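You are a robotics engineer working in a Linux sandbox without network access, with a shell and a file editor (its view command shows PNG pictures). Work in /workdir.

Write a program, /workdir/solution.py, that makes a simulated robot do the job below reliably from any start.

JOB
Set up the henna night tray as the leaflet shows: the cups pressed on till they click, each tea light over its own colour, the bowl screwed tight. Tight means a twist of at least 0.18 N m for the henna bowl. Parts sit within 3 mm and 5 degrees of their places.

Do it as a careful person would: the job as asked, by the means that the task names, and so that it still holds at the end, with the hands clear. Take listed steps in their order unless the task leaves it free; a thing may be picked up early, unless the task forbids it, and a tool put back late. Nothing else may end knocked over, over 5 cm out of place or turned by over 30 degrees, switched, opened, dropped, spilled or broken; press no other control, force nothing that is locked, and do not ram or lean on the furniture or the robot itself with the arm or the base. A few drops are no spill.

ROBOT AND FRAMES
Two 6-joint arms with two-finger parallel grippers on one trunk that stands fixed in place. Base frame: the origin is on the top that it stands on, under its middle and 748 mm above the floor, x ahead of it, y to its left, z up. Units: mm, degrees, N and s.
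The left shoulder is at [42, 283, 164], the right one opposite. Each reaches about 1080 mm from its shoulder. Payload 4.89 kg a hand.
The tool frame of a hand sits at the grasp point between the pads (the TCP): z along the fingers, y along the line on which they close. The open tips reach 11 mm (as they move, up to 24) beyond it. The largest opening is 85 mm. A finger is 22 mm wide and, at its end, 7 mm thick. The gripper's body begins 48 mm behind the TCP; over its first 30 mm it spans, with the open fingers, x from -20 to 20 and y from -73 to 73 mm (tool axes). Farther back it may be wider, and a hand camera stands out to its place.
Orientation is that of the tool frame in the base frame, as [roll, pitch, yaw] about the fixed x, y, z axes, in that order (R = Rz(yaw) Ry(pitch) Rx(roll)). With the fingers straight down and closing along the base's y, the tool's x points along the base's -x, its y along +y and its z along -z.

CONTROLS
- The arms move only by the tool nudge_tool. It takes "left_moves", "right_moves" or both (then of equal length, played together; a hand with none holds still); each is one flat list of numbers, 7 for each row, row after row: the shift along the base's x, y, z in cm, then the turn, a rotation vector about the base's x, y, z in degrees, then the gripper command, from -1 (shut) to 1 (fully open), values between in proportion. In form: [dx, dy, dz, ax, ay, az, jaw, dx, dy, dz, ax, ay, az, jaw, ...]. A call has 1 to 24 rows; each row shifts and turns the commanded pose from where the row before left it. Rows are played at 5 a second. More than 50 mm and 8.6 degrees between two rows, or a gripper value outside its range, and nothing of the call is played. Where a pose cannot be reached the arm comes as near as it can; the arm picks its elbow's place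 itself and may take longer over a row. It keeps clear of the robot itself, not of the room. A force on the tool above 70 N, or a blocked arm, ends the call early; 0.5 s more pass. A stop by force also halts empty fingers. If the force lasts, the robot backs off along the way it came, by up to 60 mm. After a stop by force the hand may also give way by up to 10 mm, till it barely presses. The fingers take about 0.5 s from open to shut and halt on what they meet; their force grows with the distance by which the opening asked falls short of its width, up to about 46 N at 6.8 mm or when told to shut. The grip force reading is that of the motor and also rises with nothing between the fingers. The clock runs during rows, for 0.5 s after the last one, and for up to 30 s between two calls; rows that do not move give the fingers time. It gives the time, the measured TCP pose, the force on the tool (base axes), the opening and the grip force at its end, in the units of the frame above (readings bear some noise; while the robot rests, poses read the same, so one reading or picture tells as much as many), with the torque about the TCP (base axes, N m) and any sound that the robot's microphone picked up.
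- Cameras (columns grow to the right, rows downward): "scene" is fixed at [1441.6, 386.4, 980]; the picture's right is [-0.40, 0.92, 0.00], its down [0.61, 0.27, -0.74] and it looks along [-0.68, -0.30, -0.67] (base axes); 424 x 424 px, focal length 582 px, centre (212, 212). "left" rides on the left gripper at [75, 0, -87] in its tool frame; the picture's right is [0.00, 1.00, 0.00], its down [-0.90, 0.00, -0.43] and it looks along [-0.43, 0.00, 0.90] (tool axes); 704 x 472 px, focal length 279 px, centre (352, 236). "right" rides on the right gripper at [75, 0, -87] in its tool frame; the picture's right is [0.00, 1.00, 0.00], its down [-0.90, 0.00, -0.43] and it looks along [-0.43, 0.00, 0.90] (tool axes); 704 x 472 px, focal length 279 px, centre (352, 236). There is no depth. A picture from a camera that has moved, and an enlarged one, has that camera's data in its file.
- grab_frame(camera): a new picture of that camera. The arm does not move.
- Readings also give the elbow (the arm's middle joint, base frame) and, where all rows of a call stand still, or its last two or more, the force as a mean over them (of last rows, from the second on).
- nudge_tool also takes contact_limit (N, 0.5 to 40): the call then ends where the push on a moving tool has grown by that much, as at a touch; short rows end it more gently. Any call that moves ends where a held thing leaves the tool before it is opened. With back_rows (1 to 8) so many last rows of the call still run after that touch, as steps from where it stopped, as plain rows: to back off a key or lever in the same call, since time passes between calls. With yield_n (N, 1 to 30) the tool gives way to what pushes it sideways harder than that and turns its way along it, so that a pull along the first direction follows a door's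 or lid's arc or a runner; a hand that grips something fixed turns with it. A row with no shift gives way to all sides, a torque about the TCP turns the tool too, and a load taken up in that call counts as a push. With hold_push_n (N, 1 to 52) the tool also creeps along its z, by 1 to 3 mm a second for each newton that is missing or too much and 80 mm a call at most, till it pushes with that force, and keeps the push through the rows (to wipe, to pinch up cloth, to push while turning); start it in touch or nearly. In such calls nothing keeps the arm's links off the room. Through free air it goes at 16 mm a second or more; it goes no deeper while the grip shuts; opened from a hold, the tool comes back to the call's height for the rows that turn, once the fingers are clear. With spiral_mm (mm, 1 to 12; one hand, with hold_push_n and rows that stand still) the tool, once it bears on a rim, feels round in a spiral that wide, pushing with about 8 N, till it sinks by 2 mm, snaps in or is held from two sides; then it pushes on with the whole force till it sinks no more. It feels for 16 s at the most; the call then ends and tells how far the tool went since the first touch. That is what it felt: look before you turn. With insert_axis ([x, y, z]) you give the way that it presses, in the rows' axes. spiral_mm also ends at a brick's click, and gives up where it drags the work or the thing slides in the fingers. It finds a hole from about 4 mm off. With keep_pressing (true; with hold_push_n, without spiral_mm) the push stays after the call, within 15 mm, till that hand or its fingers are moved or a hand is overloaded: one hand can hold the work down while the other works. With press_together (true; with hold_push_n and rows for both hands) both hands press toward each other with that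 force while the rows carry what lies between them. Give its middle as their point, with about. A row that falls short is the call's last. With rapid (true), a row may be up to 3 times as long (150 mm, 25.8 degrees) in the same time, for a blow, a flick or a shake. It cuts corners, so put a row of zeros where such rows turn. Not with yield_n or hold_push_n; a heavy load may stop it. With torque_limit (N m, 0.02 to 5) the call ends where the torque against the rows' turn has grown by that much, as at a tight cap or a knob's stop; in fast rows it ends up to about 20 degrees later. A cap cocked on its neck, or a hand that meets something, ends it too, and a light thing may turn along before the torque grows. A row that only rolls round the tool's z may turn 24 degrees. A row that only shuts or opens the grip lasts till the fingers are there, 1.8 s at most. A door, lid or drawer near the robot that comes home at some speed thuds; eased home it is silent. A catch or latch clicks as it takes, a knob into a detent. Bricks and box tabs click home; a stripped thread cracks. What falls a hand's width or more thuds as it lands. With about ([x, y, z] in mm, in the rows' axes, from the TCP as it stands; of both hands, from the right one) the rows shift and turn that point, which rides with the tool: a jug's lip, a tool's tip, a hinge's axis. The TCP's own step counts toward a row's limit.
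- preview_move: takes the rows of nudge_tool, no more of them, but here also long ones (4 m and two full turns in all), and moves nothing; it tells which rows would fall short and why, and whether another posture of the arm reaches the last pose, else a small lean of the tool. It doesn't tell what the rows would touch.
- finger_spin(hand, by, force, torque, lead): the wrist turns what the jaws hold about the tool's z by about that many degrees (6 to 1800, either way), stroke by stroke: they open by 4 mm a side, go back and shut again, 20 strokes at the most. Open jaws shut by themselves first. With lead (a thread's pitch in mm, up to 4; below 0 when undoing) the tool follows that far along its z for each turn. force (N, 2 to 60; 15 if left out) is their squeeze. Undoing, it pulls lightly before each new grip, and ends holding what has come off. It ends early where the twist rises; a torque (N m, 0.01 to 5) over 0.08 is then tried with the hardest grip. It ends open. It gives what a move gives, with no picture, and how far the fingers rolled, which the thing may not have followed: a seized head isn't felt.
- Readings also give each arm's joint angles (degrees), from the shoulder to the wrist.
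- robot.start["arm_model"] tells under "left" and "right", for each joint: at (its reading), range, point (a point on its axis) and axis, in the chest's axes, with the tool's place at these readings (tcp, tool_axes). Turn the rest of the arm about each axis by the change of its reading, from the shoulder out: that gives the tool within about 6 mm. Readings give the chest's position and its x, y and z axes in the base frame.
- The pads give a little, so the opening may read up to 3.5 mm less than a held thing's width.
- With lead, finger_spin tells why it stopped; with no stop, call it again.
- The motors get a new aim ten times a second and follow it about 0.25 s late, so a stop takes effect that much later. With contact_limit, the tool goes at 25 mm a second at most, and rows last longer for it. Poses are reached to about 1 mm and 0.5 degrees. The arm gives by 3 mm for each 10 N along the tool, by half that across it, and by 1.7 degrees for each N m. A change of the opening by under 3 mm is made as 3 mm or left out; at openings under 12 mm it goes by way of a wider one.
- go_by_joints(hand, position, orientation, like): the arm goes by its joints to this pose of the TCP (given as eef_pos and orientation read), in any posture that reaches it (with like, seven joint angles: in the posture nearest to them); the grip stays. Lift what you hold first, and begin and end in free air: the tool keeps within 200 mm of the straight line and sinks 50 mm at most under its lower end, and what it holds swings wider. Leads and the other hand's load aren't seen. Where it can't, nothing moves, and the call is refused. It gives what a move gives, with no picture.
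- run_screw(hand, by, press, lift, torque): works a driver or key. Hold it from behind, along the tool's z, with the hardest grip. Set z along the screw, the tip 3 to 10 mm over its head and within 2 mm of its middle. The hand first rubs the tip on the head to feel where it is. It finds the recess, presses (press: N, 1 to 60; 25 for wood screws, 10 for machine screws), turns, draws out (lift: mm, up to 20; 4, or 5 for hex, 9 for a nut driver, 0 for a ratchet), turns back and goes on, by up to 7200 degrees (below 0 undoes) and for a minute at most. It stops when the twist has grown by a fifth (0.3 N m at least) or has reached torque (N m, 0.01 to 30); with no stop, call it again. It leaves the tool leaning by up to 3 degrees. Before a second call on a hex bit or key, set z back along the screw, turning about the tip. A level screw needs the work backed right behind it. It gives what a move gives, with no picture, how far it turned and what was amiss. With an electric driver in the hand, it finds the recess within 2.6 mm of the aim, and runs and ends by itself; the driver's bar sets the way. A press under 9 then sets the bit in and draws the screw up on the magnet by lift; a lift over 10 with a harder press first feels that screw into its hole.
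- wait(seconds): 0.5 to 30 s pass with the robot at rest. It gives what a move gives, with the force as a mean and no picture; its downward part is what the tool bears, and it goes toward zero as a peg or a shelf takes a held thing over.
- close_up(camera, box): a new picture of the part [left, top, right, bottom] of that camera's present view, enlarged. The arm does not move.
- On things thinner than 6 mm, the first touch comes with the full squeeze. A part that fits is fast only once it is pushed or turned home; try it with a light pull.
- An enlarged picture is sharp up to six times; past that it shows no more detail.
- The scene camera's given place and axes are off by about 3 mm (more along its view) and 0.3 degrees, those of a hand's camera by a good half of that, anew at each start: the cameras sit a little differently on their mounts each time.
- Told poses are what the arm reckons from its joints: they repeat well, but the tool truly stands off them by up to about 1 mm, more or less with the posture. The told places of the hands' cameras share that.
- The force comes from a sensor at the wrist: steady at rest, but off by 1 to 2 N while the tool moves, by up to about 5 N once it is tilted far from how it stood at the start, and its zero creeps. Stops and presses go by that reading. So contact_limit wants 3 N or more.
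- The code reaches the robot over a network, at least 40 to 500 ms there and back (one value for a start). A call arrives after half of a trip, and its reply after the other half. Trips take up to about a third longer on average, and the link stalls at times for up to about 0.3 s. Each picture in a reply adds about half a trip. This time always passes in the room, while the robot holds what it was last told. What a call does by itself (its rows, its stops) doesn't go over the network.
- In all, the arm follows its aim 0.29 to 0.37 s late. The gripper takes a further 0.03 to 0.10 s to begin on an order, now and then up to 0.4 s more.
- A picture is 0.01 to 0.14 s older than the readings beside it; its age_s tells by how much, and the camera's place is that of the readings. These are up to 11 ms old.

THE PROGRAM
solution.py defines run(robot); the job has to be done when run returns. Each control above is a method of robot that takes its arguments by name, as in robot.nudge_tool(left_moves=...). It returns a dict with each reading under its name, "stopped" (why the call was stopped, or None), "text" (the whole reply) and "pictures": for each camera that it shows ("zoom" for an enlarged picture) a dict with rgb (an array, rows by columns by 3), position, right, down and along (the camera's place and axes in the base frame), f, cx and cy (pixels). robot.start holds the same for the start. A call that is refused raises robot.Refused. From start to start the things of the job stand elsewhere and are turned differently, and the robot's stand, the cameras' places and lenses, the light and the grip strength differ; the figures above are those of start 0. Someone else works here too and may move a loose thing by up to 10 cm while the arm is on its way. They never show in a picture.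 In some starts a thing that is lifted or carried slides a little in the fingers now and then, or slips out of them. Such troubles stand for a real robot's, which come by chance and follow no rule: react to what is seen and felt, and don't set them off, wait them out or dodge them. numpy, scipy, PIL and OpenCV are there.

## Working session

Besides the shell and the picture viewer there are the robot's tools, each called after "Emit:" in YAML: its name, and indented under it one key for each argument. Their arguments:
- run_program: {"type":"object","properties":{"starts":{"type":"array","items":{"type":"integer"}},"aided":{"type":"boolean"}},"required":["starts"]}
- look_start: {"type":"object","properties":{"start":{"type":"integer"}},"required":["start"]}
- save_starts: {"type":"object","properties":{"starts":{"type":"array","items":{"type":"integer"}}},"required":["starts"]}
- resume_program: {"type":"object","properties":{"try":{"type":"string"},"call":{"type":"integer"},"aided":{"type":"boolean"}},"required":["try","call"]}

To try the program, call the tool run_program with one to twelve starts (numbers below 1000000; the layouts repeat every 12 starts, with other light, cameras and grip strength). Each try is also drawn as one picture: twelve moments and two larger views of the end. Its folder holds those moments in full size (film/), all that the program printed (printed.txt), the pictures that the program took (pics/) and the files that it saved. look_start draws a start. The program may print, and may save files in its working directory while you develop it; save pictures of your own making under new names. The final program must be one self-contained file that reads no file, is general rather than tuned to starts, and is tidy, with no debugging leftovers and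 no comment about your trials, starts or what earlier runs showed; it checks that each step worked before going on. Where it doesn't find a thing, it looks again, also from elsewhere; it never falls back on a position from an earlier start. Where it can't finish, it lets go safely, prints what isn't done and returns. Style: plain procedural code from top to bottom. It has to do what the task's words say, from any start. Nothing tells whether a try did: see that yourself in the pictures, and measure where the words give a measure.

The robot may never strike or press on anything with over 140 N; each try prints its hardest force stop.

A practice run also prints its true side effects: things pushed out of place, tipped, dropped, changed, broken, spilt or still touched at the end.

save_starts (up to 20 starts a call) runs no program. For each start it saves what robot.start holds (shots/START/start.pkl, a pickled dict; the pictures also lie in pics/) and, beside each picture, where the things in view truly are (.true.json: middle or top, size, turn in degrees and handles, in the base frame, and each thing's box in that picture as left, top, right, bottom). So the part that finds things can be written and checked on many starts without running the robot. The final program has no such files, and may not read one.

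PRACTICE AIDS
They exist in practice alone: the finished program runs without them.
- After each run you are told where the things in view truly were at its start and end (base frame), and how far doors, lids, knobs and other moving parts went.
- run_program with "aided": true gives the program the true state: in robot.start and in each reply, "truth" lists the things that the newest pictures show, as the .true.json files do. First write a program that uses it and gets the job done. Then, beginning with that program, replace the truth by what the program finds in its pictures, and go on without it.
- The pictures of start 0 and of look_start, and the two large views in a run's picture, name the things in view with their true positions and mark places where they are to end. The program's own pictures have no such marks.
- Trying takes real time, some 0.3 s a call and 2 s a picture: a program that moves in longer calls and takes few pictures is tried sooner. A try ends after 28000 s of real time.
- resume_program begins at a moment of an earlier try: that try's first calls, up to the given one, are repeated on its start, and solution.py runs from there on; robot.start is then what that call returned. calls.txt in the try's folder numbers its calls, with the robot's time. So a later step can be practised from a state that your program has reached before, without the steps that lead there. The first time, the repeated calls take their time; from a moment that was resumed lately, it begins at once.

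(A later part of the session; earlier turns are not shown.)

```bash
cd /workdir; cat src/80_handle.py src/90_run.py
```

```text
# ---------------------------------------------------------------- picking up and putting down

# The ways to hold each kind, the usual one first: the part's width there, the height, how far
# the finger tips go past that, and the least and the most that the tool may lean from the axis.
HOLDS = {"cup": [(48.5, 19, 6, 0, 108), (32, 1, 5, 120, 168)],
         "light": [(38, 11.5, 3.5, 0, 96), (38, 14, 3, 0, 0)],
         "pillar": [(33, 60, 9, 0, 108), (26, 31, 6, 60, 108), (33, 2, 6, 60, 120)],
         "carrier": [(28, 12, 5.5, 0, 24)],
         "bowl": [(55, 31, 7, 0, 168), (32, 1, 6, 72, 168)],
         "lid": [(15, 28, 4.5, 0, 24), (57, 6.5, 5, 24, 132)],
         "cone": [(23, 103, 8, 0, 108), (23, 103, 3, 36, 108), (21, 85, 3, 48, 108), (17, 60, 3, 60, 120),
                  (13, 42, 2, 84, 132), (11, 30, 1.5, 84, 132)]}
SQUEEZE = {"light": 4, "cone": 3.5}     # the fingers close by no more than this on the soft kinds
PLAY = 18                               # by this much the open fingers are wider than the part
# The tilts at which each kind may be put down, the best first.
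LANDINGS = {"cup": (0, 25, 60, 85), "light": (0, 25, 50), "pillar": (0, 90), "carrier": (0,),
            "bowl": (0, 61, 85), "lid": (0, 25, 50), "cone": (85, 45)}


def grip_for(hold, yaw, lean=0):
    """A part's pose in the tool's frame, when the tool leans from its axis about the line of closing."""
    width, height, depth, _, _ = hold
    tool = pointing_down((0, 0, height), yaw) @ turn(y=lean) @ shift(z=depth - tip_reach(width))
    return np.linalg.inv(tool)


def hold_of(kind, grip):
    """The part's width and the height at which it is held in this grip."""
    return min(HOLDS[kind], key=lambda hold: np.linalg.norm(apply(grip, hold[1] * UP) - 17 * UP))[:2]


def width_in(kind, grip):
    return hold_of(kind, grip)[0]


def spare_room(room, hand, kind, pose, grip, rises=(0, 45), play=PLAY):
    """The least clearance of the hand at a part with this pose, shut and open, and above it."""
    tool, width = pose @ np.linalg.inv(grip), width_in(kind, grip)
    spare = clearance(room, hand, tool, width)
    if spare < 0:
        return spare
    return min(spare, *(clearance(room, hand, shift(z=rise) @ tool, width + play) for rise in rises))


def rooms_round(part):
    return {hand: surroundings(hand, part, rest_joints(OTHER[hand])) for hand in HANDS}


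def strain(hand, tool):
    """A measure of how awkward this pose is for the arm."""
    pan, _, bend, _, _, roll = joints_for(hand, tool)
    rolling = abs(roll - joints_now(hand)[5])
    return abs(bend - 100) / 30 + abs(pan - 20) / 90 + (roll / 170) ** 4 + rolling / 400


def outwardness(tool, point):
    """1 if the hand's camera sees this point from outside the tray, -1 if across its middle."""
    return unit((tool @ HAND_CAMERA)[:2, 3] - point[:2]) @ unit(point[:2] - JOB["tray"][:2, 3])


def is_on_tray(point):
    return apart(point, JOB["tray"][:3, 3]) < TRAY_RADIUS


def best_seat(room, hand, kind, place, grip):
    """The best turn of a place about its axis for a part in this grip: (cost, turned place)."""
    options = [(np.inf, place)]
    for yaw in range(0, 360, 90 if kind == "carrier" else 15):
        pose = JOB["tray"] @ place @ turn(z=yaw)
        spare = spare_room(room, hand, kind, pose @ shift(z=7), grip, (0, ENTRY[kind] / 3, ENTRY[kind] + 30))
        if spare > 0:
            tool = pose @ np.linalg.inv(grip)
            outward = outwardness(tool, pose[:3, 3])
            sight = {"cone": 8 * (1 - outward), "cup": outward ** 2, "light": outward ** 2}.get(kind, 0)
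            options.append((strain(hand, tool) + 4 / (1 + spare) + sight, place @ turn(z=yaw)))
    return ranked(options)[0]


def grasps_for(part, most=168, least_spare=0):
    """The hands, grips and leans with which a part can be taken, the best first."""
    kind, rooms, centre = part["kind"], rooms_round(part), centre_of(part["kind"], part["pose"])
    rises = (0, 45, 75) if shape_of(kind, part["pose"]) == "cone head" else (0, 45)
    yaws = range(0, 360, 45 if kind == "carrier" else 15)      # the carrier's hub has flats
    for lean in range(0, most + 1, 12):
        options, holds = [], [hold for hold in HOLDS[kind] if hold[3] <= lean <= hold[4]]
        for hold, hand, yaw, side in itertools.product(holds, HANDS, yaws, (1, -1) if lean else (1,)):
            grip = grip_for(hold, yaw, side * lean)
            spare = spare_room(rooms[hand], hand, kind, part["pose"], grip, rises, part["play"])
            if spare > least_spare:
                tool = part["pose"] @ np.linalg.inv(grip)
                cost = strain(hand, tool) + 8 / (1 + spare) + 5 * abs(tool[2, 1]) - tool[2, 0]
                cost += holds.index(hold) + 3 * (kind == "carrier" and yaw % 90 > 0)
                cost += 2 * is_on_tray(centre) * max(0, -outwardness(tool, centre))
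                options.append((cost, hand, grip))
        for _, hand, grip in ranked(options):
            yield hand, grip, lean


def distinct(kind, grasps):
    """Of grasps that differ only by the turn of a round part, the first."""
    seen = set()
    for hand, grip, lean in grasps:
        traits = hand, lean, grip[0, 2] > 0.01, hold_of(kind, grip)
        if kind == "carrier" or traits not in seen:
            seen.add(traits)
            yield hand, grip, lean


def direct_grasp(part, place, more_lean=0, least_spare=0):
    """A hand and a grip with which the part can go straight to its place, or None."""
    kind, rooms = part["kind"], rooms_round(part)
    grasps = distinct(kind, grasps_for(part, 60 * (kind == "cone") + more_lean, least_spare))
    return next(((hand, grip) for hand, grip, _ in grasps
                 if best_seat(rooms[hand], hand, kind, place, grip)[0] < np.inf), None)


def free_spots(part):
    """Spots on the mats with room for this part, the nearest first."""
    room = surroundings("left", part)
    reach = {"carrier": 67, "cone": 60}.get(part["kind"], MODELS[part["kind"]]["radius"])
    spots = [apply(pose, spot + (0, 0, MAT / 2)) for pose, half_length, half_width, _, _ in JOB["mats"]
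             for spot in square_grid(150, 12) if (np.abs(spot[:2]) + 35 < (half_length, half_width)).all()]
    probe = np.vstack([circle_edge(radius, 12, spacing=10)[:, :3] for radius in np.arange(reach + 6, 0, -14)])
    spots = [spot for spot in spots if block_gap(room, np.c_[spot + probe, np.full(len(probe), 11)]) > 0]
    return sorted(spots, key=lambda spot: apart(spot, part["pose"][:3, 3]))


def landings(part, hand, grip, tilt):
    """The poses at this tilt in which a part in this grip can be put down, the nearest first."""
    kind, room, spots = part["kind"], rooms_round(part)[hand], free_spots(part)
    for spot in spots[::1 + len(spots) // 40]:
        poses = [shift(*spot) @ turn(z=yaw) @ resting_pose(kind, tilt) @ turn(z=half - bearing(grip[1]))
                 for yaw in range(0, 360, 30) for half in ((90, -90) if tilt else (0,))]
        spares = [spare_room(room, hand, kind, pose, grip) for pose in poses]
        options = [(strain(hand, pose @ np.linalg.inv(grip)) + 4 / spare, pose)
                   for pose, spare in zip(poses, spares) if spare > 0]
        yield from [pose for _, pose in ranked(options)[:6 if tilt else 1]]


def interim_pose(part, place, hand, grip, lean):
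    """Where a part in this grip can be put down so that it is easier to take, or None."""
    kind, now = part["kind"], part["pose"]
    for tilt in (tilt for tilt in LANDINGS[kind] if tilt < tilt_of(now) + 12):
        for pose in itertools.islice(landings(part, hand, grip, tilt), 45):
            part["pose"] = pose
            if tilt == 0 or kind == "cone":
                better = direct_grasp(part, place, least_spare=3 * (tilt == 0))
            else:
                better = next(grasps_for(part, min(lean - 12, 48)), None)
            part["pose"] = now
            if better:
                return pose
    return None


def choose_grasp(parts, place):
    """The first of the parts that can be taken, a hand and a grip for it, and a pose to put it
    down at first if that grip won't do. Where it is cramped, the fingers open less widely."""
    for play, part in itertools.product((PLAY, PLAY / 2), parts):
        part["play"] = play
        direct = direct_grasp(part, place) or make_room(part) and direct_grasp(part, place)
        if direct:
            return part, *direct, None
        for hand, grip, lean in distinct(part["kind"], grasps_for(part)):
            interim = interim_pose(part, place, hand, grip, lean)
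            if interim is not None:
                return part, hand, grip, interim
        direct = direct_grasp(part, place, 36)
        if direct:
            return part, *direct, None
    raise Setback(f"the {parts[0]['kind']} cannot be taken where it lies")


def ground_near(point):
    """The height of the tray's floor, a mat or the table, whichever the point is likely to be on."""
    grounds = (FLOOR,) if is_on_tray(point) else (0, MAT)
    return JOB["table"] + min(grounds, key=lambda ground: abs(JOB["table"] + ground - point[2]))


def measure(part, hand, height):
    """Finds a loose part's pose anew from close by; gives how far off it was at this height."""
    kind, before = part["kind"], part["pose"]
    shape, hold = shape_of(kind, before), apply(before, height * UP)
    view = look(hand, hold, {"carrier": 75, "cone": 90}.get(shape, 48))
    likely = likely_poses(kind, [shift(-hold[0], -hold[1]) @ before], [view], hold, 45, part)
    near = [pose for _, pose in likely[:3] if apart(pose[:3, 3], before[:3, 3]) < 22]
    if tilt_of(before) > 6:
        near += [nudged(before, np.r_[0, 0, rise, 5 * heading(angle)], hold)
                 for rise in (-3, 0, 3) for angle in range(0, 360, 60)]
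    pose, _ = best_of(settle(kind, pose, [view]) for pose in [before, *near])
    ground, sight, reaches = ground_near(pose[:3, 3]), hold - view["eye"][:3, 3], (1.5, 1, 0.7, 0.5, 0.5)
    if tilt_of(pose) < 4 and abs(pose[2, 3] - ground) < 4 and kind != "cone":
        feet = pose[:3, 3] + np.outer((1, 0.5), sight * (ground - pose[2, 3]) / sight[2])
        upright = turn(z=bearing(pose[:3, 0]))
        on_ground, halfway = (fit(shape, shift(*foot) @ upright, [view], ON_TABLE, reaches) for foot in feet)
        pose, borne = halfway if halfway[1] > on_ground[1] + 0.1 else on_ground
    else:
        pose, borne = fit(shape, pose, [view], (2, 2, 1, 1, 1, 3), reaches)
    if borne < 0.45 or part["colour"] and colour_share(kind, pose, [view], part["colour"]) < 0.2:
        forget(part)
        JOB["refuted"].append(centre_of(kind, before))
        JOB["barred"][hand].append(JOB["aim"][hand])
        raise Setback(f"the {kind} is no longer where it was")
    part["pose"] = pose
    return np.linalg.norm(apply(pose, height * UP) - hold)


def feel_to(hand, goal, force=5.0, step=5.0):
    """Moves the tool gently toward the goal; tells whether it touched something on the way."""
    stopped = glide(hand, goal, step, contact_limit=force)["stopped"]
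    check_hold(hand)
    return bool(stopped)


def has_lost(hand):
    """Whether the fingers' opening tells that their part is gone; it is then taken as missing."""
    part = held_by(hand)
    if part is None:
        return False
    if 1 - SQUEEZE.get(part["kind"], 5) < reading(hand, "width") - width_in(part["kind"], part["grip"]) < 4:
        return False
    part["pose"] = tool_pose(hand) @ part["grip"]
    forget(part)
    return True


def check_hold(hand):
    if has_lost(hand):
        raise Setback("the part is not in the fingers")


def draw_out(part):
    """Draws a part that has just been lifted from under whatever is above it."""
    def room_along(way):
        steps = [way / 2] + [way + rise * UP for rise in range(0, 61, 15)]
        spares = [clearance(room, hand, shift(*step) @ start, JOB["jaw"][hand], load) for step in steps]
        return np.minimum(spares, 2).sum() - np.linalg.norm(way) / 30

    hand = part["hand"]
    room, start, load = surroundings(hand), JOB["aim"][hand], load_balls(part["kind"], part["grip"])
    ways = [reach * heading(angle) + rise * UP for reach in (0, 25, 50, 75) for rise in (0, 12, 24)
            for angle in range(0, 360, 15 if reach else 360)]
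    feel_to(hand, shift(*max(ways, key=room_along)) @ start)


def pick(part, hand, grip):
    """Takes a part up, looking at it from above and again with the fingers round it."""
    kind = part["kind"]
    width, height = hold_of(kind, grip)
    park(OTHER[hand])
    JOB["jaw"][hand] = width + part["play"]
    for _ in range(3):
        travel(hand, shift(z=45) @ part["pose"] @ np.linalg.inv(grip))
        if measure(part, hand, height) < 4:
            break
    for _ in range(3):
        if feel_to(hand, part["pose"] @ np.linalg.inv(grip)):
            JOB["barred"][hand].append(part["pose"] @ np.linalg.inv(grip))
            raise Setback(f"the fingers met something on their way to the {kind}")
        if measure(part, hand, height) < 1.2:
            break
    pose = part["pose"]
    part.update(state="held", hand=hand, grip=np.linalg.inv(tool_pose(hand)) @ pose)
    set_jaw(hand, width - SQUEEZE.get(kind, width))
    check_hold(hand)
    stands_in = tilt_of(pose) < 35 and (kind == "cone" or apart(pose[:3, 3], JOB["tray"][:3, 3]) < 10)
    way = pose[:3, 2] if stands_in and kind == "cone" and tilt_of(pose) > 6 else UP
    glide(hand, shift(*way * max(14, stands_in * (ENTRY[kind] + 5))) @ JOB["aim"][hand], 12)
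    check_hold(hand)
    if not stands_in and is_on_tray(centre_of(kind, pose)):
        draw_out(part)


def let_go(hand, state, rise=40):
    """Opens the fingers and lifts them off the part."""
    part = held_by(hand)
    part.update(state=state, pose=tool_pose(hand) @ part["grip"])
    set_jaw(hand, width_in(part["kind"], part["grip"]) + PLAY)
    glide(hand, shift(z=rise) @ JOB["aim"][hand], 12)


def fit_closely(kind, start, view):
    """A fit from a pose close by; a short part's tilt is changed only if that is clearly better."""
    level = fit(kind, start, [view], (2, 2, 2, 1e-3, 1e-3, 3), CLOSE)
    free = fit(kind, start, [view], (2, 2, 2, 2, 2, 3), CLOSE)
    return free if kind.startswith("cone") or free[1] > level[1] + 0.1 else level


def measure_grip(part, view):
    """Finds anew how a held part sits in the fingers."""
    kind, tool = part["kind"], tool_pose(part["hand"])
    pose, best = tool @ part["grip"], (None, 0.0)
    hold = apply(pose, hold_of(kind, part["grip"])[1] * UP)
    slips = itertools.product((0, 3, -3, 6, -6), (0, 3, -3, 6), (0, 5, -5, 12, -12))
    for slide, sink, swing in sorted(slips, key=np.linalg.norm):
        start = nudged(pose, np.r_[tool[:3, :3] @ (slide, 0, sink), swing * tool[:3, 1]], hold)
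        best = best_of([best, fit_closely(kind, start, view)])
        if best[1] > 0.7:
            break
    if best[1] < 0.4:
        raise Setback(f"the {kind} is not seen well in the fingers")
    part["grip"] = np.linalg.inv(tool) @ best[0]


def put_down(part, pose):
    """Sets a held part down on a mat; if it will tip from that pose, it has to be found anew."""
    hand = part["hand"]
    travel(hand, shift(z=25) @ pose @ np.linalg.inv(part["grip"]))
    if not feel_to(hand, shift(z=5) @ pose @ np.linalg.inv(part["grip"]), 4):
        feel_to(hand, shift(z=-6) @ pose @ np.linalg.inv(part["grip"]), 3, 1.5)
    let_go(hand, "loose")
    if round(tilt_of(pose)) not in RESTING[part["kind"]][:3]:
        forget(part)


def set_aside(part):
    """Puts a held part down on the nearest free spot, as upright as its grip allows."""
    for tilt in LANDINGS[part["kind"]]:
        for pose in landings(part, part["hand"], part["grip"], tilt):
            put_down(part, pose)
            return
    raise Setback(f"no room to put the {part['kind']} down")


def fetch(kind, colour, place):
    """Gets a part of this kind into a hand, in a grip in which it can go to its place."""
    for part in filter(None, map(held_by, HANDS)):
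        return part
    for _ in range(4):
        seek(kind)
        parts = [part for part in JOB["parts"]
                 if part["kind"] == kind and colour in (None, part["colour"]) and part["state"] == "loose"]
        if not parts:
            raise Setback(f"no {kind} was found")
        parts.sort(key=lambda part: apart(part["pose"][:3, 3], (JOB["tray"] @ place)[:3, 3]))
        part, hand, grip, interim = choose_grasp(parts, place)
        pick(part, hand, grip)
        if interim is None:
            return part
        put_down(part, interim)
    raise Setback(f"no good grip on the {kind} was found")


# ---------------------------------------------------------------- the job

def begin(robot):
    JOB.clear()
    JOB.update(robot=robot, reading=robot.start, parts=[], mats=[], fixtures={}, tray=np.eye(4), table=0.0,
               jaw=dict.fromkeys(HANDS, 85.0), mount={camera: np.eye(4) for camera in ("scene", *HANDS)})
    JOB.update({"last seen": {}, "searched": {}, "refuted": []})
    JOB["aim"] = {hand: tool_pose(hand) for hand in HANDS}
    JOB["lenses"] = {camera: {**picture, "rgb": None, "size": picture["rgb"].shape[:2]}
                     for camera, picture in robot.start["pictures"].items()}


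def back_off(hand):
    """Lifts a hand clear after a setback; fingers that hold no part open first."""
    if has_lost(hand) or not held_by(hand):
        if 2 < reading(hand, "width") - JOB["jaw"][hand]:
            set_jaw(hand, reading(hand, "width") + PLAY)
    if JOB["aim"][hand][2, 3] < JOB["table"] + 200:
        glide(hand, lifted(hand, JOB["aim"][hand], JOB["aim"][hand][2, 3] + 45), 5, contact_limit=15)


def empty_hands():
    for part in filter(None, map(held_by, HANDS)):
        set_aside(part)


def persist(action, *arguments):
    """Tries an action till it works; tells whether it did.

    Tool poses that could not be reached stay barred for the next few attempts.
    """
    for attempt in range(9):
        if attempt % 5 == 0:
            JOB["barred"] = {hand: [] for hand in HANDS}
        try:
            for hand in HANDS if attempt else ():
                back_off(hand)
            if attempt in (2, 4, 6):
                empty_hands()
            action(*arguments)
            return True
        except Setback as setback:
            print(f"Setback: {setback}.")
    return False


def run(robot):
    begin(robot)
    if not (persist(get_bearings) and persist(survey)):
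        print("Not done: all steps, as the things could not be found.")
        return
    undone = list(enumerate(steps()))
    while undone and persist(carry_out, undone[0][0], *undone[0][1]):
        undone.pop(0)
    for _, (kind, colour, _) in undone:
        print(f"Not done: setting a {colour + ' ' if colour else ''}{kind}.")
    for hand in HANDS if undone else ():
        persist(back_off, hand)
    if not persist(empty_hands):
        print("Not done: putting down what the hand holds.")
    if not persist(put_leaflet_back):
        print("Not done: putting the leaflet back.")
    for hand in HANDS:
        if not persist(park, hand):
            print(f"Not done: parking the {hand} arm.")
```

```bash
cd /workdir; cat src/85_assemble.py src/82_leaflet.py
```

```text
# ---------------------------------------------------------------- putting the parts together

# How far above its place each kind of part first meets what takes it.
ENTRY = {"cup": 8, "light": 10, "pillar": 89, "carrier": 27, "bowl": 9, "lid": 6, "cone": 67}
# How far above its place it may at most be when the fingers have set it down.
SHORT = {"cup": 3, "light": 6, "pillar": 2.5, "carrier": 3, "bowl": 4.8, "lid": 3, "cone": 3}
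TIGHT = 0.3             # N m: well over what the bowl needs, as the reading is unsteady


def bodies_of(kind, pose):
    """A part as convex sets of points, for what it hides."""
    bodies, signs = [], np.array(list(itertools.product((-1, 1), repeat=3)))
    for middle, half_length, half_width, rounding, half_height in BLOCKS[kind]:
        corners = signs * (half_length, half_width, half_height)
        points = corners[:, None] + circle_edge(rounding + 1, 0, spacing=8)[:, :3]
        bodies.append(apply(pose @ middle, points.reshape(-1, 3)))
    return bodies


def pose_now(part):
    return tool_pose(part["hand"]) @ part["grip"] if part["state"] == "held" else part["pose"]


def bare(view):
    """The view less all parts."""
    return screened(view, [body for part in JOB["parts"] for body in bodies_of(part["kind"], pose_now(part))])


def measure_tray(view):
    """Finds the tray's pose anew, in this view or, if it has been moved, in wider ones."""
    pose, borne = fit("tray", JOB["tray"], [bare(view)], LEVEL)
    for camera in (view["camera"], "scene"):
        if borne < 0.5:
            wide = bare(look(camera, JOB["tray"][:3, 3], 250))
            pose, borne = fit_tray(wide, spot_tray(wide, JOB["tray"][:3, 3], 280)[0])
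    if borne < 0.5:
        raise Setback("the tray is not seen well")
    set_tray(pose)


def over(part, rise):
    """The tool pose that holds the part this far above its place."""
    return JOB["tray"] @ part["place"] @ shift(z=rise) @ np.linalg.inv(part["grip"])


def offset_of(part):
    """Where a part is, as seen from its place."""
    return (np.linalg.inv(JOB["tray"] @ part["place"]) @ pose_now(part))[:3, 3]


def look_at_place(part):
    """A view that shows the part and the tray's pattern round its place; the tray is measured in it."""
    floor = apply(JOB["tray"], part["place"][:3, 3] * (1, 1, 0))
    middle = (centre_of(part["kind"], pose_now(part)) + floor) / 2
    view = look(part["hand"], middle, 60 if part["kind"] in ("cup", "light") else 100)
    measure_tray(view)
    return view


def line_up(part, place):
    """Brings a held part right over its place."""
    kind, hand = part["kind"], part["hand"]
    for _ in range(4):
        cost, part["place"] = best_seat(surroundings(hand), hand, kind, place, part["grip"])
        if cost == np.inf:
            raise Setback(f"the {kind} cannot be set in this grip")
        travel(hand, over(part, ENTRY[kind] + 14))
        check_hold(hand)
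        measure_grip(part, look_at_place(part))
        if np.hypot(*offset_of(part)[:2]) < 4 and tilt_of(pose_now(part)) < 4:
            glide(hand, over(part, ENTRY[kind] + 4), 5)
            return
    raise Setback(f"the {kind} does not come to rest over its place")


def insert(part):
    """Lowers a held part into its place, and feels for the way in where it sits up on a rim."""
    kind, hand = part["kind"], part["hand"]
    feel_to(hand, over(part, SHORT[kind]), 5, 4)
    for force, spiral in ((5, 0), (9, 0), (5, 1.5), (5, 2.5)):
        if spiral:
            play(hand, [JOB["aim"][hand]] * 3, hold_push_n=8, spiral_mm=spiral, insert_axis=[0, 0, -1])
            JOB["aim"][hand] = tool_pose(hand)
            glide(hand, shift(z=3) @ JOB["aim"][hand], 1.5)
        left = offset_of(part)[2]
        feel_to(hand, shift(z=-left - 5) @ JOB["aim"][hand] if spiral else over(part, -5), force, 1.5)
        left = offset_of(part)[2]
        if left < SHORT[kind]:
            return
    glide(hand, shift(z=ENTRY[kind] + 14 - left) @ JOB["aim"][hand], 6)
    raise Setback(f"the {kind} does not go down into its place")


def is_seated(part):
    """Measures a part that was let go, and tells whether it sits at its place."""
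    kind, view = part["kind"], look_at_place(part)
    seat = JOB["tray"] @ part["place"]
    errors = {"cone": [1.6 * heading(angle) for angle in range(0, 360, 45)],
              "carrier": [angle * UP for angle in range(-9, 10, 2)]}.get(kind, [])
    fits = [fit_closely(shape_of(kind, seat), seat @ shift(z=rise) @ turn(*error), view)
            for rise in (0, 3) for error in (0 * UP, *errors)]
    pose, borne = best_of(fits)
    if borne < 0.5:
        return False
    part["pose"] = pose
    x, y, z = offset_of(part)
    aside, above = {"bowl": (2.5, 5), "cone": (4, 4.5)}.get(kind, (2.5, 2.5))
    return np.hypot(x, y) < aside and z < above and np.linalg.norm(difference(seat, pose)[3:]) < 4.5


def check_seat(part):
    """Makes sure that a part sits at its place, if need be by looks from other sides."""
    kind, hand = part["kind"], part["hand"]
    park(OTHER[hand])
    JOB["jaw"][hand] = width_in(kind, part["grip"]) + PLAY
    for rise, swing in ((40, 0), (70, 45), (70, -45)):
        pose = over(part, rise) @ turn(z=swing)
        if clearance(surroundings(hand), hand, pose, JOB["jaw"][hand]) > -3:
            if np.abs(difference(JOB["aim"][hand], pose)).max() > 8:
                travel(hand, pose)
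            if is_seated(part):
                return
    if not part.get("fastened"):
        part["state"] = "loose"
    raise Setback(f"the {kind} is not seen to sit at its place")


def press_cup(part):
    """Presses on a cup's floor with the shut fingers, harder and harder, till it clicks."""
    hand, clicked = part["hand"], False
    yaw = bearing(JOB["aim"][hand][:3, 0])
    touch = pointing_down(apply(part["pose"], (0, 0, CUP_FLOOR + tip_reach(0))), yaw)
    set_jaw(hand, 0)
    if feel_to(hand, shift(z=4) @ touch):
        raise Setback("the fingers met something on their way into the cup")
    part["fastened"] = True
    for depth in range(4, 29, 4):
        heard = str(glide(hand, shift(z=-depth) @ touch, 1.5).get("heard"))
        clicked = "snap" in heard or "click" in heard
        if clicked or reading(hand, "contact_force")[2] > 52:
            break
    glide(hand, shift(z=25) @ touch, 4)
    if not clicked:
        check_seat(part)
        if offset_of(part)[2] > 0.3:
            raise Setback("the cup did not click")


def unroll(hand):
    """Turns the wrist's last joint to the middle of its range."""
    glide(hand, JOB["aim"][hand] @ turn(z=-MIRROR[hand][1, 1] * joints_now(hand)[5]))


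def tighten(hand):
    """Turns what is between the fingers in small steps; tells whether the twist grew high enough.

    The hand bears down meanwhile, so that the tray does not turn along.
    """
    idle, twists = reading(hand, "moment")[2], [0, 0]
    set_jaw(hand, 0)
    glide(hand, shift(z=-2.5) @ JOB["aim"][hand], 1.5)
    while len(twists) < 14 and np.mean(twists[-3:]) < TIGHT:
        play(hand, [shift(z=-0.1) @ JOB["aim"][hand] @ turn(z=2)])
        twists.append(max(reading(hand, "moment")[2] - idle, 0))
    return np.mean(twists[-3:]) >= TIGHT


def screw_bowl(part):
    """Spins the bowl down its thread till the twist rises, and tightens it."""
    hand = part["hand"]
    unroll(hand)
    grip = grip_for(HOLDS["bowl"][0], bearing(JOB["aim"][hand][:3, 0]))
    if feel_to(hand, shift(*part["pose"][:3, 3]) @ np.linalg.inv(grip)):
        raise Setback("the fingers met something on their way to the bowl")
    part["fastened"] = True
    for _ in range(3):
        if spin(hand, 1000)["stopped"]:
            break
    if is_seated(part) and offset_of(part)[2] > 1:
        spin(hand, -720)
        raise Setback("the bowl does not run down its thread")
    tight = tighten(hand)
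    set_jaw(hand, width_in("bowl", grip) + PLAY)
    glide(hand, shift(z=40) @ JOB["aim"][hand], 12)
    if not tight:
        raise Setback("the bowl is not tight yet")


def spin(hand, angle):
    """Turns what is between the fingers along its thread, and brings the open hand back."""
    torque, lead = (0.15, 1.0) if angle > 0 else (0.25, -1.0)
    reply = command("finger_spin", hand=hand, by=angle, force=25, torque=torque, lead=lead)
    JOB["aim"][hand] = tool_pose(hand)
    set_jaw(hand, JOB["jaw"][hand])
    unroll(hand)
    return reply


def carry_out(number, kind, colour, place):
    """One step of the leaflet, or what is left of it after a setback."""
    part = next((part for part in JOB["parts"] if part["state"] == "set" and part["step"] == number), None)
    if part is None:
        part = fetch(kind, colour, place)
        line_up(part, place)
        insert(part)
        part["step"] = number
        let_go(part["hand"], "set")
    check_seat(part)
    if kind == "cup":
        press_cup(part)
    if kind == "bowl":
        screw_bowl(part)


def steps():
    """The leaflet's steps: kind, colour and place on the tray."""
    return ([("cup", None, peg_place(k)) for k in range(4)]
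            + [("light", ("pink", "green")[k % 2], peg_place(k) @ shift(z=CUP_FLOOR)) for k in range(4)]
            + [("pillar", None, np.eye(4)), ("carrier", None, shift(z=62)),
               ("bowl", None, shift(z=80)), ("lid", None, shift(z=114.5))]
            + [("cone", None, turn(z=90 * k) @ shift(SOCKET_RING)) for k in range(4)])


# ---------------------------------------------------------------- making room
# The leaflet may stand so close to a shoulder that the arm cannot reach its parts.

def on_table(pose):
    """The nearest pose that stands level on the table."""
    return shift(*pose[:2, 3], JOB["table"]) @ turn(z=bearing(pose[:3, 0]))


def leaflet_pinch(goal):
    """A hand and a tool pose in the leaflet's frame with which to carry it to the goal, or None."""
    start, options = JOB["leaflet"], []
    for hand in HANDS:
        rooms, parked = [], rest_joints(OTHER[hand])
        for pose in (goal, start):
            set_leaflet(pose)
            rooms.append((surroundings(hand, other_joints=parked), pose))
        for aside, swing, half in itertools.product((0, -50, 50, -100, 100), range(-40, 41, 20), (0, 180)):
            pinch = (turn(x=LEAFLET_SLOPE) @ shift(aside, LEAFLET_HEIGHT - 22, -1) @ turn(z=swing)
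                     @ turn(x=90) @ turn(z=half) @ shift(z=4 - tip_reach(0)))
            spare = min(clearance(room, hand, pose @ pinch @ shift(z=-back), 45)
                        for room, pose in rooms for back in (0, 50))
            if spare > 2:
                cost = strain(hand, start @ pinch) + 20 / spare + abs(aside) / 30 + abs(swing) / 40
                options.append((cost, hand, pinch))
    return ranked(options)[0][1:] if options else None


def leaflet_check():
    """A test of whether the leaflet has room at a pose."""
    room, half = packed(things_on_table("leaflet")), LEAFLET_WIDTH / 2
    corners = [(-half, 0, 0), (-half, LEAFLET_FOOT, 0), (half, LEAFLET_FOOT, 0), (half, 0, 0)]
    border = np.vstack([leaflet_edges(0, 8)] + [line_edge(a, b, 8) for a, b in zip(corners, corners[1:])])
    border = np.c_[border[:, :3] + 3 * UP, np.zeros(len(border))]
    robot = [MAST] + [arm_balls(hand, rest_joints(hand), 0)[1] for hand in HANDS]

    def gaps(pose):
        own = packed(leaflet_blocks(pose).values())
        return np.r_[block_gaps(room, posed_balls(pose, border)), [block_gap(own, rods) for rods in robot]]

    least = np.minimum(gaps(on_table(JOB["leaflet"])), 8) - 0.5
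    return lambda pose: (gaps(pose) >= least).all()


def leaflet_places():
    """Pairs (how far off, pose) round the leaflet's own place that it has a free way to."""
    has_room, now = leaflet_check(), on_table(JOB["leaflet"])
    middle = apply(JOB["leaflet home"], (0, LEAFLET_FOOT / 2, 0))
    for offset, yaw in itertools.product(square_grid(130.5, 9), range(-24, 25, 4)):
        pose = nudged(JOB["leaflet home"], np.r_[offset, 0, 0, yaw], middle)
        if np.linalg.norm(offset) < 130 and has_room(pose):
            way = difference(now, pose)
            if all(has_room(nudged(now, share * way, now[:3, 3])) for share in (0.5, 0.25, 0.75)):
                yield np.linalg.norm(offset) + 1.5 * abs(yaw), pose


def slide_leaflet(goals):
    """Carries the leaflet, by its top edge, to the first goal that a hand can take it to."""
    for goal in goals[:12]:
        choice = leaflet_pinch(goal)
        if choice:
            break
    else:
        return False
    hand, pinch = choice
    park(OTHER[hand])
    JOB["jaw"][hand] = 45.0
    for _ in range(3):
        travel(hand, JOB["leaflet"] @ pinch @ shift(z=-50))
        if measure_leaflet(hand) < 15:
            break
    if feel_to(hand, JOB["leaflet"] @ pinch):
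        raise Setback("the fingers met something on their way to the leaflet")
    set_jaw(hand, 0)
    glide(hand, shift(z=11) @ JOB["aim"][hand], 3)
    feel_to(hand, shift(z=11) @ goal @ pinch, 6, 4)
    feel_to(hand, shift(z=(goal @ pinch - JOB["aim"][hand])[2, 3]) @ JOB["aim"][hand], 3, 1.5)
    set_jaw(hand, 45)
    set_leaflet(on_table(tool_pose(hand) @ np.linalg.inv(pinch)))
    glide(hand, JOB["aim"][hand] @ shift(z=-50), 12)
    measure_leaflet(hand)
    return True


def measure_leaflet(hand):
    """Finds the leaflet's pose anew; gives how far that lies from the old one."""
    before, views = JOB["leaflet"], [look("scene", apply(JOB["leaflet"], (0, 75, 130)), 330), look(hand)]
    pose, borne = best_of(fit("leaflet", before, views, slack, (8, 6, 4, 3, 2, 2))
                          for slack in (ON_TABLE, (8, 8, 1, 1, 1, 3)))
    if borne > 0.3:
        set_leaflet(pose)
    else:
        find_leaflet(views)
    return np.abs(apply(JOB["leaflet"] - before, MODELS["leaflet"]["edges"][:, :3])).max()


def make_room(part):
    """Slides the leaflet aside if that gives a better grasp of the part; tells whether it did."""
    def arm_at(part, grasp):
        hand, grip, _ = grasp
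        first = joints_for(hand, part["pose"] @ np.linalg.inv(grip))
        last = joints_for(hand, pointing_down(apply(JOB["tray"], (0, 0, 100)), 180))
        way = np.linspace(first, first if last is None else last, 8)
        swept = [arm_balls(hand, joints, 85)[1] for joints in way]
        return np.vstack(swept + arm_balls(hand, first, 85)[2:5])

    def cost(pose):
        room = packed(leaflet_blocks(pose).values())
        gaps = np.array([block_gap(room, arm) for arm in wanted + later])
        leans = [grasp[2] + max(12 - spare, 0) for grasp, spare in zip(grasps, gaps) if spare > 3]
        return 3 * min(leans, default=np.inf) + 3 * np.clip(8 - gaps[len(wanted):], 0, 6).sum()

    leaflet, lean = JOB["leaflet"], next(grasps_for(part), (None, None, 108))[2]
    set_leaflet(shift(z=-1000))
    grasps = list(distinct(part["kind"], grasps_for(part, lean - 12)))
    wanted = [arm_at(part, grasp) for grasp in grasps]
    later = [arm_at(other, grasp) for other in JOB["parts"] if other["state"] == "loose"
             for grasp in itertools.islice(grasps_for(other, 0), 1)]
    set_leaflet(leaflet)
    options = [(cost(pose) + far, pose) for far, pose in leaflet_places()] if grasps else []
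    return slide_leaflet([pose for price, pose in ranked(options) if price < np.inf])


def put_leaflet_back():
    """Carries the leaflet to its own place or, if the tray is in the way now, close to it."""
    home = JOB["leaflet home"]
    if np.abs(difference(home, JOB["leaflet"])).max() < 10:
        return
    rim = posed_balls(JOB["tray"], circle_edge(TRAY_RADIUS, 0)[:, :4] * (1, 1, 1, 0))
    is_free = block_gap(packed(leaflet_blocks(home).values()), rim) > 4
    if not (is_free and slide_leaflet([home])):
        slide_leaflet([pose for _, pose in ranked(leaflet_places())])
    if np.abs(difference(home, JOB["leaflet"])).max() > 28:
        raise Setback("the leaflet is not back at its place")
```

```bash
cd /workdir; cat src/60_arm.py src/62_room.py src/64_move.py
```

```text
# ---------------------------------------------------------------- the arms
# The left arm is the mirror image of the right one, so all is reckoned for the right.

HANDS = ("left", "right")
OTHER = {"left": "right", "right": "left"}
MIRROR = {"left": np.diag([1.0, -1, 1, 1]), "right": np.eye(4)}
SHOULDER = np.array([60.0, -420.0, 164.1])
UPPER_ARM, FOREARM, WRIST_ASIDE, WRIST_AHEAD, HAND_LENGTH = 425.0, 392.0, 134.0, 100.0, 242.0
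JOINT_LIMITS = np.array([(-165, 165), (-90, 107), (20, 162), (-60, 268), (15, 165), (-170, 170)])
HAND_CAMERA = shift(75, 0, -87.3) @ turn(y=-25.46) @ turn(z=90)


def joints_for(hand, pose, leeway=0):
    """The six joint angles that give this pose with the elbow up, or None."""
    pose = MIRROR[hand] @ pose @ MIRROR[hand]
    axis = pose[:3, 2]
    wrist = pose[:3, 3] - HAND_LENGTH * axis - SHOULDER
    if np.hypot(*wrist[:2]) < WRIST_ASIDE + 10:
        return None
    pan = bearing(wrist) - np.degrees(np.arcsin(WRIST_ASIDE / np.hypot(*wrist[:2])))
    ahead, aside = turn(z=pan)[:3, :2].T
    link = unit(np.cross(axis, aside))
    out, up = (wrist - WRIST_AHEAD * link) @ ahead, wrist[2] - WRIST_AHEAD * link[2]
    bend = (out ** 2 + up ** 2 - UPPER_ARM ** 2 - FOREARM ** 2) / (2 * UPPER_ARM * FOREARM)
    if abs(bend) > 1:
        return None
    elbow = np.arccos(bend)
    lift = np.arctan2(out, up) - np.arctan2(FOREARM * np.sin(elbow), UPPER_ARM + FOREARM * bend)
    pitch = lift + elbow + np.arctan2(link[2], link @ ahead)
    roll = np.arctan2(link @ pose[:3, 1], -link @ pose[:3, 0])
    joints = np.r_[pan, np.degrees([lift, elbow, pitch, np.arccos(axis @ aside), roll])]
    low, high = JOINT_LIMITS.T
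    return joints if ((joints > low - leeway) & (joints < high + leeway)).all() else None


def link_frames(hand, joints):
    """The frames at the shoulder, the elbow, the wrist and the TCP."""
    pan, lift, bend, pitch, lean, roll = joints
    shoulder = shift(*SHOULDER) @ turn(z=pan) @ turn(y=lift)
    elbow = shoulder @ shift(z=UPPER_ARM) @ turn(y=bend)
    wrist = elbow @ shift(z=FOREARM) @ turn(y=-pitch)
    tool = (wrist @ shift(WRIST_AHEAD, WRIST_ASIDE) @ turn(x=90 - lean) @ turn(y=180)
            @ shift(z=HAND_LENGTH) @ turn(z=roll))
    return [MIRROR[hand] @ frame for frame in (shoulder, elbow, wrist, tool @ MIRROR[hand])]


def tip_reach(width):
    """How far the finger tips reach beyond the TCP at this opening."""
    return np.sqrt(57 ** 2 - (width / 2 - 6) ** 2) - 33


def pointing_down(position, yaw):
    """The tool pose with the fingers down and the camera toward this bearing."""
    return shift(*position) @ turn(z=yaw) @ turn(x=180)


# ---------------------------------------------------------------- keeping clear
# The robot is taken as balls, rows [centre, radius]. The things are taken as blocks
# (pose, half length, half width, rounding, half height): boxes with round upright edges.

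def balls(start, end, radius):
    """A rod made of overlapping balls."""
    count = int(np.linalg.norm(np.subtract(end, start)) / radius * 1.3) + 2
    return np.c_[np.linspace(start, end, count), np.full(count, radius)]


def posed_balls(pose, rods):
    return np.c_[apply(pose, rods[:, :3]), rods[:, 3]]


def gap(some, others):
    return (cdist(some[:, :3], others[:, :3]) - some[:, 3:] - others[:, 3]).min()


def block(low, high, rounding, half_length=0.0, half_width=0.0, pose=np.eye(4)):
    return pose @ shift(z=(low + high) / 2), half_length, half_width, rounding, (high - low) / 2


COLUMN = balls(SHOULDER * (1, 1, 0), SHOULDER, 64)
LINKS = [np.vstack([balls((0, 0, 0), (0, 156, 0), 61), balls((0, 138, 0), (0, 138, 400), 50),
                    balls((0, 138, 80), (0, 138, 105), 51)]),
         np.vstack([balls((0, 20, 0), (0, 150, 0), 60), balls((0, 7, 0), (0, 7, 392), 42)]),
         np.vstack([balls((0, -15, 0), (0, 134, 0), 42), balls((-15, 134, 0), (100, 134, 0), 42)])]
MAST = np.vstack([balls((0, 0, 0), (0, 0, 30), 56), balls((15, 0, 65), (-85, 0, 65), 38),
                  balls((-20, 0, 90), (-180, 0, 800), 24)])
BLOCKS = {
    "cup": [block(0, 24, 24.5)],
    "light": [block(0, 16, 19)],
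    "pillar": [block(0, 62, 17)],
    "carrier": [block(0, 5, 14.5, SOCKET_RING, 0), block(0, 5, 14.5, 0, SOCKET_RING), block(0, 18, 14)],
    "bowl": [block(0, 11, 16), block(11, 40, 28.5)],
    "lid": [block(0, 12, 28.5), block(12, 20, 20), block(20, 38, 8)],
    "cone": [block(0, 120, 12)],
    "tray": [block(-FLOOR, 0, TRAY_RADIUS), block(0, ROD_TOP, 6)]
            + [block(0, 11, 0, 4, 26, turn(z=22.5 * k) @ shift(132)) for k in range(16)]
            + [block(0, 8, 4, pose=peg_place(k)) for k in range(4)]
            + [block(0, 8, 10, pose=turn(z=90 * k) @ shift(SOCKET_RING)) for k in range(4)],
}


@functools.lru_cache(maxsize=None)
def gripper_balls(width):
    """The hand with its camera and its plug box, and the fingers, in the tool's frame."""
    half, tip = width / 2, tip_reach(width)
    finger = np.vstack([balls((-7, half + 3.5, tip - 4), (7, half + 3.5, tip - 4), 4),
                        balls((-5, half + 6, tip - 12), (5, half + 6, tip - 12), 6.5),
                        balls((0, half + 9, tip - 22), (0, half + 9, tip - 32), 11),
                        balls((0, half + 13, tip - 46), (0, half + 15, tip - 58), 17)])
    palm = np.vstack([balls((0, 0, -88), (0, 0, -HAND_LENGTH), 40),
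                      balls((0, -32 - 0.4 * half, -63), (0, 32 + 0.4 * half, -63), 24),
                      balls((80, 0, -98), (50, 0, -115), 30),
                      balls((-42, 0, -108), (-42, 0, -140), 26)])
    return palm, np.vstack([finger, finger * (1, -1, 1, 1)])


def arm_balls(hand, joints, width):
    """The column, upper arm, forearm, wrist, hand and fingers of an arm."""
    frames = link_frames(hand, joints)
    links = [COLUMN, *LINKS, *gripper_balls(round(width))]
    return [posed_balls(*link) for link in zip([MIRROR[hand], *frames, frames[3]], links)]


def packed(blocks):
    return {"frames": np.linalg.inv([piece[0] for piece in blocks])[:, :3],
            "sizes": np.array([piece[1:] for piece in blocks]).T[..., None]}


def things_on_table(without=None):
    """The arms' plates, the fixtures, the tray and the parts, as blocks; less a part or "leaflet"."""
    plates = [block(0, 8, 0, 110, 110, shift(*apply(MIRROR[hand], SHOULDER)[:2], JOB["table"]))
              for hand in HANDS]
    fixtures = [piece for name, piece in JOB["fixtures"].items()
                if without != "leaflet" or name not in ("sheet", "foot")]
    things = [("tray", JOB["tray"])] + [(part["kind"], part["pose"]) for part in JOB["parts"]
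                                        if part is not without and part["state"] != "held"]
    pieces = [(pose @ piece[0], *piece[1:]) for kind, pose in things for piece in BLOCKS[kind]]
    return plates + fixtures + pieces


def surroundings(hand, without=None, other_joints=None):
    """All that this arm has to keep clear of, the other arm included."""
    other = OTHER[hand]
    joints = joints_now(other) if other_joints is None else other_joints
    return {**packed([block(-100, JOB["table"], 3000), *things_on_table(without)]),
            "other": np.vstack(arm_balls(other, joints, JOB["jaw"][other]))}


def block_gaps(room, rods):
    """For each block, the gap to the nearest ball; a centre inside counts by its depth from the side."""
    x, y, z = np.abs(room["frames"] @ np.c_[rods[:, :3], np.ones(len(rods))].T).swapaxes(0, 1)
    half_length, half_width, rounding, half_height = room["sizes"]
    x, y, z = x - half_length, y - half_width, z - half_height
    aside = np.where((x > 0) & (y > 0), np.hypot(x, y), np.maximum(x, y)) - rounding
    return (np.where(z > 0, np.hypot(np.maximum(aside, 0), z), aside) - rods[:, 3]).min(axis=1)


def block_gap(room, rods):
    return block_gaps(room, rods).min()


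def body_gap(room, limbs):
    """The room to spare beyond what the robot itself keeps between an arm and its body."""
    column, upper, fore, wrist, palm, fingers = limbs
    trunk, whole = np.vstack([column, upper]), np.vstack(limbs[1:])
    return min(gap(wrist, trunk) - 38, gap(palm, trunk) - 34, gap(palm, fore) - 10,
               gap(fingers, column) - 22, gap(fingers, upper) - 31,
               gap(whole, room["other"]) - 54, gap(whole, MAST) - 8)


def clearance(room, hand, pose, width, load=None, margin=0):
    """The room to spare with the tool at this pose; below 0 where it may not go.

    The margin is the further distance that the hand is to keep from the things.
    """
    joints = joints_for(hand, pose)
    if joints is None:
        return -100.0
    column, upper, fore, wrist, palm, fingers = arm_balls(hand, joints, width)
    if load is not None:
        fingers = np.vstack([fingers, posed_balls(pose, load)])
    return min(body_gap(room, [column, upper, fore, wrist, palm, fingers]), block_gap(room, upper),
               block_gap(room, np.vstack([fore, wrist, palm])) - 6 - margin,
               block_gap(room, fingers) - 1 - margin,
               *(np.linalg.norm(difference(pose, barred)) - 20 for barred in JOB["barred"][hand]))


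# ---------------------------------------------------------------- moving

class Setback(Exception):
    """A step went otherwise than planned."""


def command(control, **arguments):
    try:
        reply = getattr(JOB["robot"], control)(**arguments)
    except JOB["robot"].Refused as refusal:
        raise Setback(f"{control} was refused: {refusal}") from refusal
    if "left_eef_pos" in reply:
        JOB["reading"] = reply
    return reply


def reading(hand, name):
    return np.array(JOB["reading"][f"{hand}_{name}"], float)


def tool_pose(hand):
    pose = shift(*reading(hand, "eef_pos"))
    pose[:3, :3] = Rotation.from_euler("xyz", reading(hand, "orientation"), degrees=True).as_matrix()
    return pose


def joints_now(hand):
    return np.delete(reading(hand, "joint angles"), 2)


def held_by(hand):
    return next((p for p in JOB["parts"] if p["state"] == "held" and p["hand"] == hand), None)


def rows_for(hand, poses):
    jaw = JOB["jaw"][hand] / 42.5 - 1
    steps = [difference(a, b) / (10, 10, 10, 1, 1, 1) for a, b in zip([JOB["aim"][hand], *poses], poses)]
    return {f"{hand}_moves": [float(number) for step in steps for number in (*step, jaw)]}


def play(hand, poses, **options):
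    """Leads the tool through the poses, a row each, and keeps track of the commanded pose."""
    for first in range(0, len(poses), 24):
        batch = poses[first:first + 24]
        reply = command("nudge_tool", **rows_for(hand, batch), **options)
        miss = difference(batch[-1], tool_pose(hand))
        if not reply["stopped"] and np.linalg.norm(reading(hand, "contact_force")) > 4:
            JOB["aim"][hand] = batch[-1]
        elif reply["stopped"] or np.abs(miss).max() > 2.5:
            JOB["aim"][hand] = tool_pose(hand)
        else:
            JOB["aim"][hand] = nudged(batch[-1], 0.3 * miss, batch[-1][:3, 3])
        if reply["stopped"] or np.abs(miss).max() > 8:
            break
    return reply


def glide(hand, goal, step=20.0, **options):
    """Moves the tool in a straight line, by step mm a row at most."""
    start = JOB["aim"][hand]
    way = difference(start, goal)
    count = int(max(np.linalg.norm(way[:3]) / step, np.linalg.norm(way[3:]) / 6)) + 1
    return play(hand, [nudged(start, way * (k + 1) / count, start[:3, 3]) for k in range(count)], **options)


def set_jaw(hand, width):
    JOB["jaw"][hand] = float(np.clip(width, 0, 85))
    return play(hand, [JOB["aim"][hand]])


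def leg(hand, start, goal, straight):
    """Closely spaced poses to the goal, led by the joints or with the TCP on a straight line."""
    first, last = joints_for(hand, start, 4), joints_for(hand, goal)
    if first is None or last is None:
        return None
    shares = np.linspace(0, 1, 9)
    for _ in range(2):
        poses = [link_frames(hand, first + share * (last - first))[3] for share in shares]
        if straight:
            poses = [placed(start[:3, 3] + share * (goal - start)[:3, 3], pose)
                     for share, pose in zip(shares, poses)]
        if len(shares) == 9:
            steps = np.array([difference(a, b) for a, b in zip(poses, poses[1:])]).reshape(-1, 2, 3)
            shares = np.linspace(0, 1, int(8 * (np.linalg.norm(steps, axis=2) / (15, 3.8)).max()) + 2)
    return poses[1:]


def load_balls(kind, grip):
    """A held part in the tool's frame, with some room round it."""
    model = MODELS[kind]
    points = np.vstack([model["edges"][::4, :3], model["flanks"][::4, :3]])
    return np.c_[apply(grip, points), np.full(len(points), 8)]


def lifted(hand, pose, height):
    """The pose at this height, drawn toward the shoulder as far as it takes to stay in reach."""
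    inward = unit((apply(MIRROR[hand], SHOULDER) - pose[:3, 3]) * (1, 1, 0))
    poses = [shift(*pull * inward) @ shift(z=height - pose[2, 3]) @ pose for pull in range(0, 120, 8)]
    return next((pose for pose in poses if joints_for(hand, pose) is not None), poses[0])


def level_routes(hand, start, goal, lowest):
    """Ways that go up, across and down, as (corners, whether straight), the lowest first."""
    if np.linalg.norm((goal - start)[:3, 3]) < 40:
        yield [], True
    for height in np.arange(np.clip(max(start[2, 3], goal[2, 3]), lowest, 260), 600, 15):
        corners = [lifted(hand, pose, max(height, pose[2, 3])) for pose in (start, goal)]
        yield from ((corners, straight) for straight in (True, False))


def detours(hand, start, goal):
    """Ways by random corners, which stray farther and farther."""
    random = np.random.default_rng(0)
    joints, change = joints_for(hand, start, 4), joints_for(hand, goal) - joints_for(hand, start, 4)
    for scope in np.linspace(0.2, 1, 200):
        first, last = (shift(*random.normal(0, 15 * scope, 2), random.uniform(0, 200 * scope))
                       @ pose @ shift(z=-random.uniform(0, 60 * scope))
                       if pose[2, 3] < 400 else pose for pose in (start, goal))
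        shares = 0.5 + random.uniform(-0.6, 0.6, 3).repeat((1, 4, 1))
        middle = link_frames(hand, joints + shares * change + random.normal(0, 12 * scope, 6))[3]
        yield [first, shift(z=random.uniform(0, 150 * scope)) @ middle, last], False


def find_path(room, hand, start, goal, width, load=None):
    """The legs of a clear way from start to goal, with a wide margin if it can be had, or None."""
    def is_clear(pose, margin, enough):
        least = min(spare - 1 + max(0, np.linalg.norm((pose - end)[:3, 3]) - 60) / 25
                    for end, spare in ends)
        margin = min(margin, *(apart(pose[:3, 3], end[:3, 3]) / 2 for end, _ in ends))
        return clearance(room, hand, pose, width, load, margin) >= min(enough, least)

    ends = [(end, max(clearance(room, hand, end, width, load), -15)) for end in (start, goal)]
    if ends[1][1] < -3 or joints_for(hand, start, 4) is None:
        return None
    level = list(level_routes(hand, start, goal, JOB["table"] + (130 if load is None else 0)))
    for *demands, routes in ((16, 6, level), (8, 6, level), (8, 6, detours(hand, start, goal)),
                             (0, 6, level), (4, 2, level), (4, 2, detours(hand, start, goal))):
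        for corners, straight in routes:
            legs, stops = [], [start, *corners, goal]
            for a, b in zip(stops, stops[1:]):
                if np.abs(difference(a, b)).max() > 0.01:
                    legs.append(leg(hand, a, b, straight or a is start or b is goal))
                    if legs[-1] is None or not all(is_clear(pose, *demands) for pose in legs[-1]):
                        break
            else:
                return legs
    return None


def ease_away(hand, width, load):
    """Moves a hand that the robot's own body holds up a little way toward more room."""
    def room_at(pose):
        limbs = arm_balls(hand, joints_for(hand, pose), width)
        return body_gap(room, limbs) + 3 * min(clearance(room, hand, pose, width, load), 0)

    room, start = surroundings(hand), JOB["aim"][hand]
    poses = [shift(*20 * heading(angle) + rise * UP) @ start
             for rise in (0, 10) for angle in range(0, 360, 20)]
    poses = [pose for pose in poses if joints_for(hand, pose) is not None]
    glide(hand, max(poses, key=room_at, default=start), 5, contact_limit=8)


def travel(hand, goal, retries=2):
    """Takes the tool, with what it holds, to the goal by a clear way."""
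    part = held_by(hand)
    load = load_balls(part["kind"], part["grip"]) if part else None
    width = max(float(reading(hand, "width")), JOB["jaw"][hand])
    legs = find_path(surroundings(hand), hand, JOB["aim"][hand], goal, width, load)
    if legs is None and not part and width > JOB["jaw"][hand] + 2:
        set_jaw(hand, JOB["jaw"][hand])
        legs = find_path(surroundings(hand), hand, JOB["aim"][hand], goal, float(reading(hand, "width")))
    if legs is None:
        JOB["barred"][hand].append(goal)
        raise Setback(f"no clear way for the {hand} hand")
    poses = [JOB["aim"][hand]]
    for points in legs:
        for pose, following in zip(points, points[1:]):
            step = np.linalg.norm(difference(poses[-1], following).reshape(2, 3), axis=1)
            if step[0] > (32 if part else 48) or step[1] > 8.3:
                poses.append(pose)
        poses += [points[-1]] * 2
    reply = play(hand, poses[1:] or [goal])
    if reply["stopped"]:
        raise Setback(f"the {hand} hand did not arrive ({reply['stopped']})")
    if np.abs(difference(goal, tool_pose(hand))).max() > 4:
        nearest = np.argmin([np.linalg.norm(difference(pose, tool_pose(hand))) for pose in poses])
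        held_up = "would meet" in reply["text"]
        if held_up:
            ease_away(hand, width, load)
        JOB["barred"][hand] += poses[nearest + 1:][:1]
        if not (held_up and retries):
            raise Setback(f"the {hand} hand did not arrive (out of reach)")
        travel(hand, goal, retries - 1)


def rest_joints(hand):
    """The arm stretched upward, its shoulder turned from the mats as far as the leaflet allows."""
    room, now = surroundings(hand), joints_now(hand)[0]
    best, home = (-np.inf, now), packed(leaflet_blocks(JOB.get("leaflet home", JOB["leaflet"])).values())
    for step in (-5, 5):
        for pan in np.arange(now, 100 if step > 0 else -145, step):
            upper = arm_balls(hand, (pan, -10, 30, 20, 90, 0), 0)[1]
            if block_gap(room, upper) < 8 and pan != now:
                break
            shoulder = apply(link_frames(hand, (pan, 0, 0, 0, 0, 0))[0], (0, 150, 0))
            away = min([380] + [apart(shoulder, mat[0][:3, 3]) for mat in JOB["mats"]])
            spare = min(block_gap(room, upper), block_gap(home, upper), 20)
            best = max(best, (away + 2 * spare - 0.2 * abs(pan - 20), pan))
    return np.array([best[1], -10, 30, 20, 90, 0])


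def park(hand):
    rest = link_frames(hand, rest_joints(hand))[3]
    if np.linalg.norm((rest - JOB["aim"][hand])[:3, 3]) > 30:
        travel(hand, rest)


def raise_hand(hand, swing):
    """Lifts the hand over all on the table by the forearm alone, and turns it about its axis."""
    pan, lift, bend, _, _, roll = joints_now(hand)
    bend = np.clip(60 - lift, 25, bend)
    glide(hand, link_frames(hand, (pan, lift, bend, lift + bend, 90, roll + swing))[3], 40)
```

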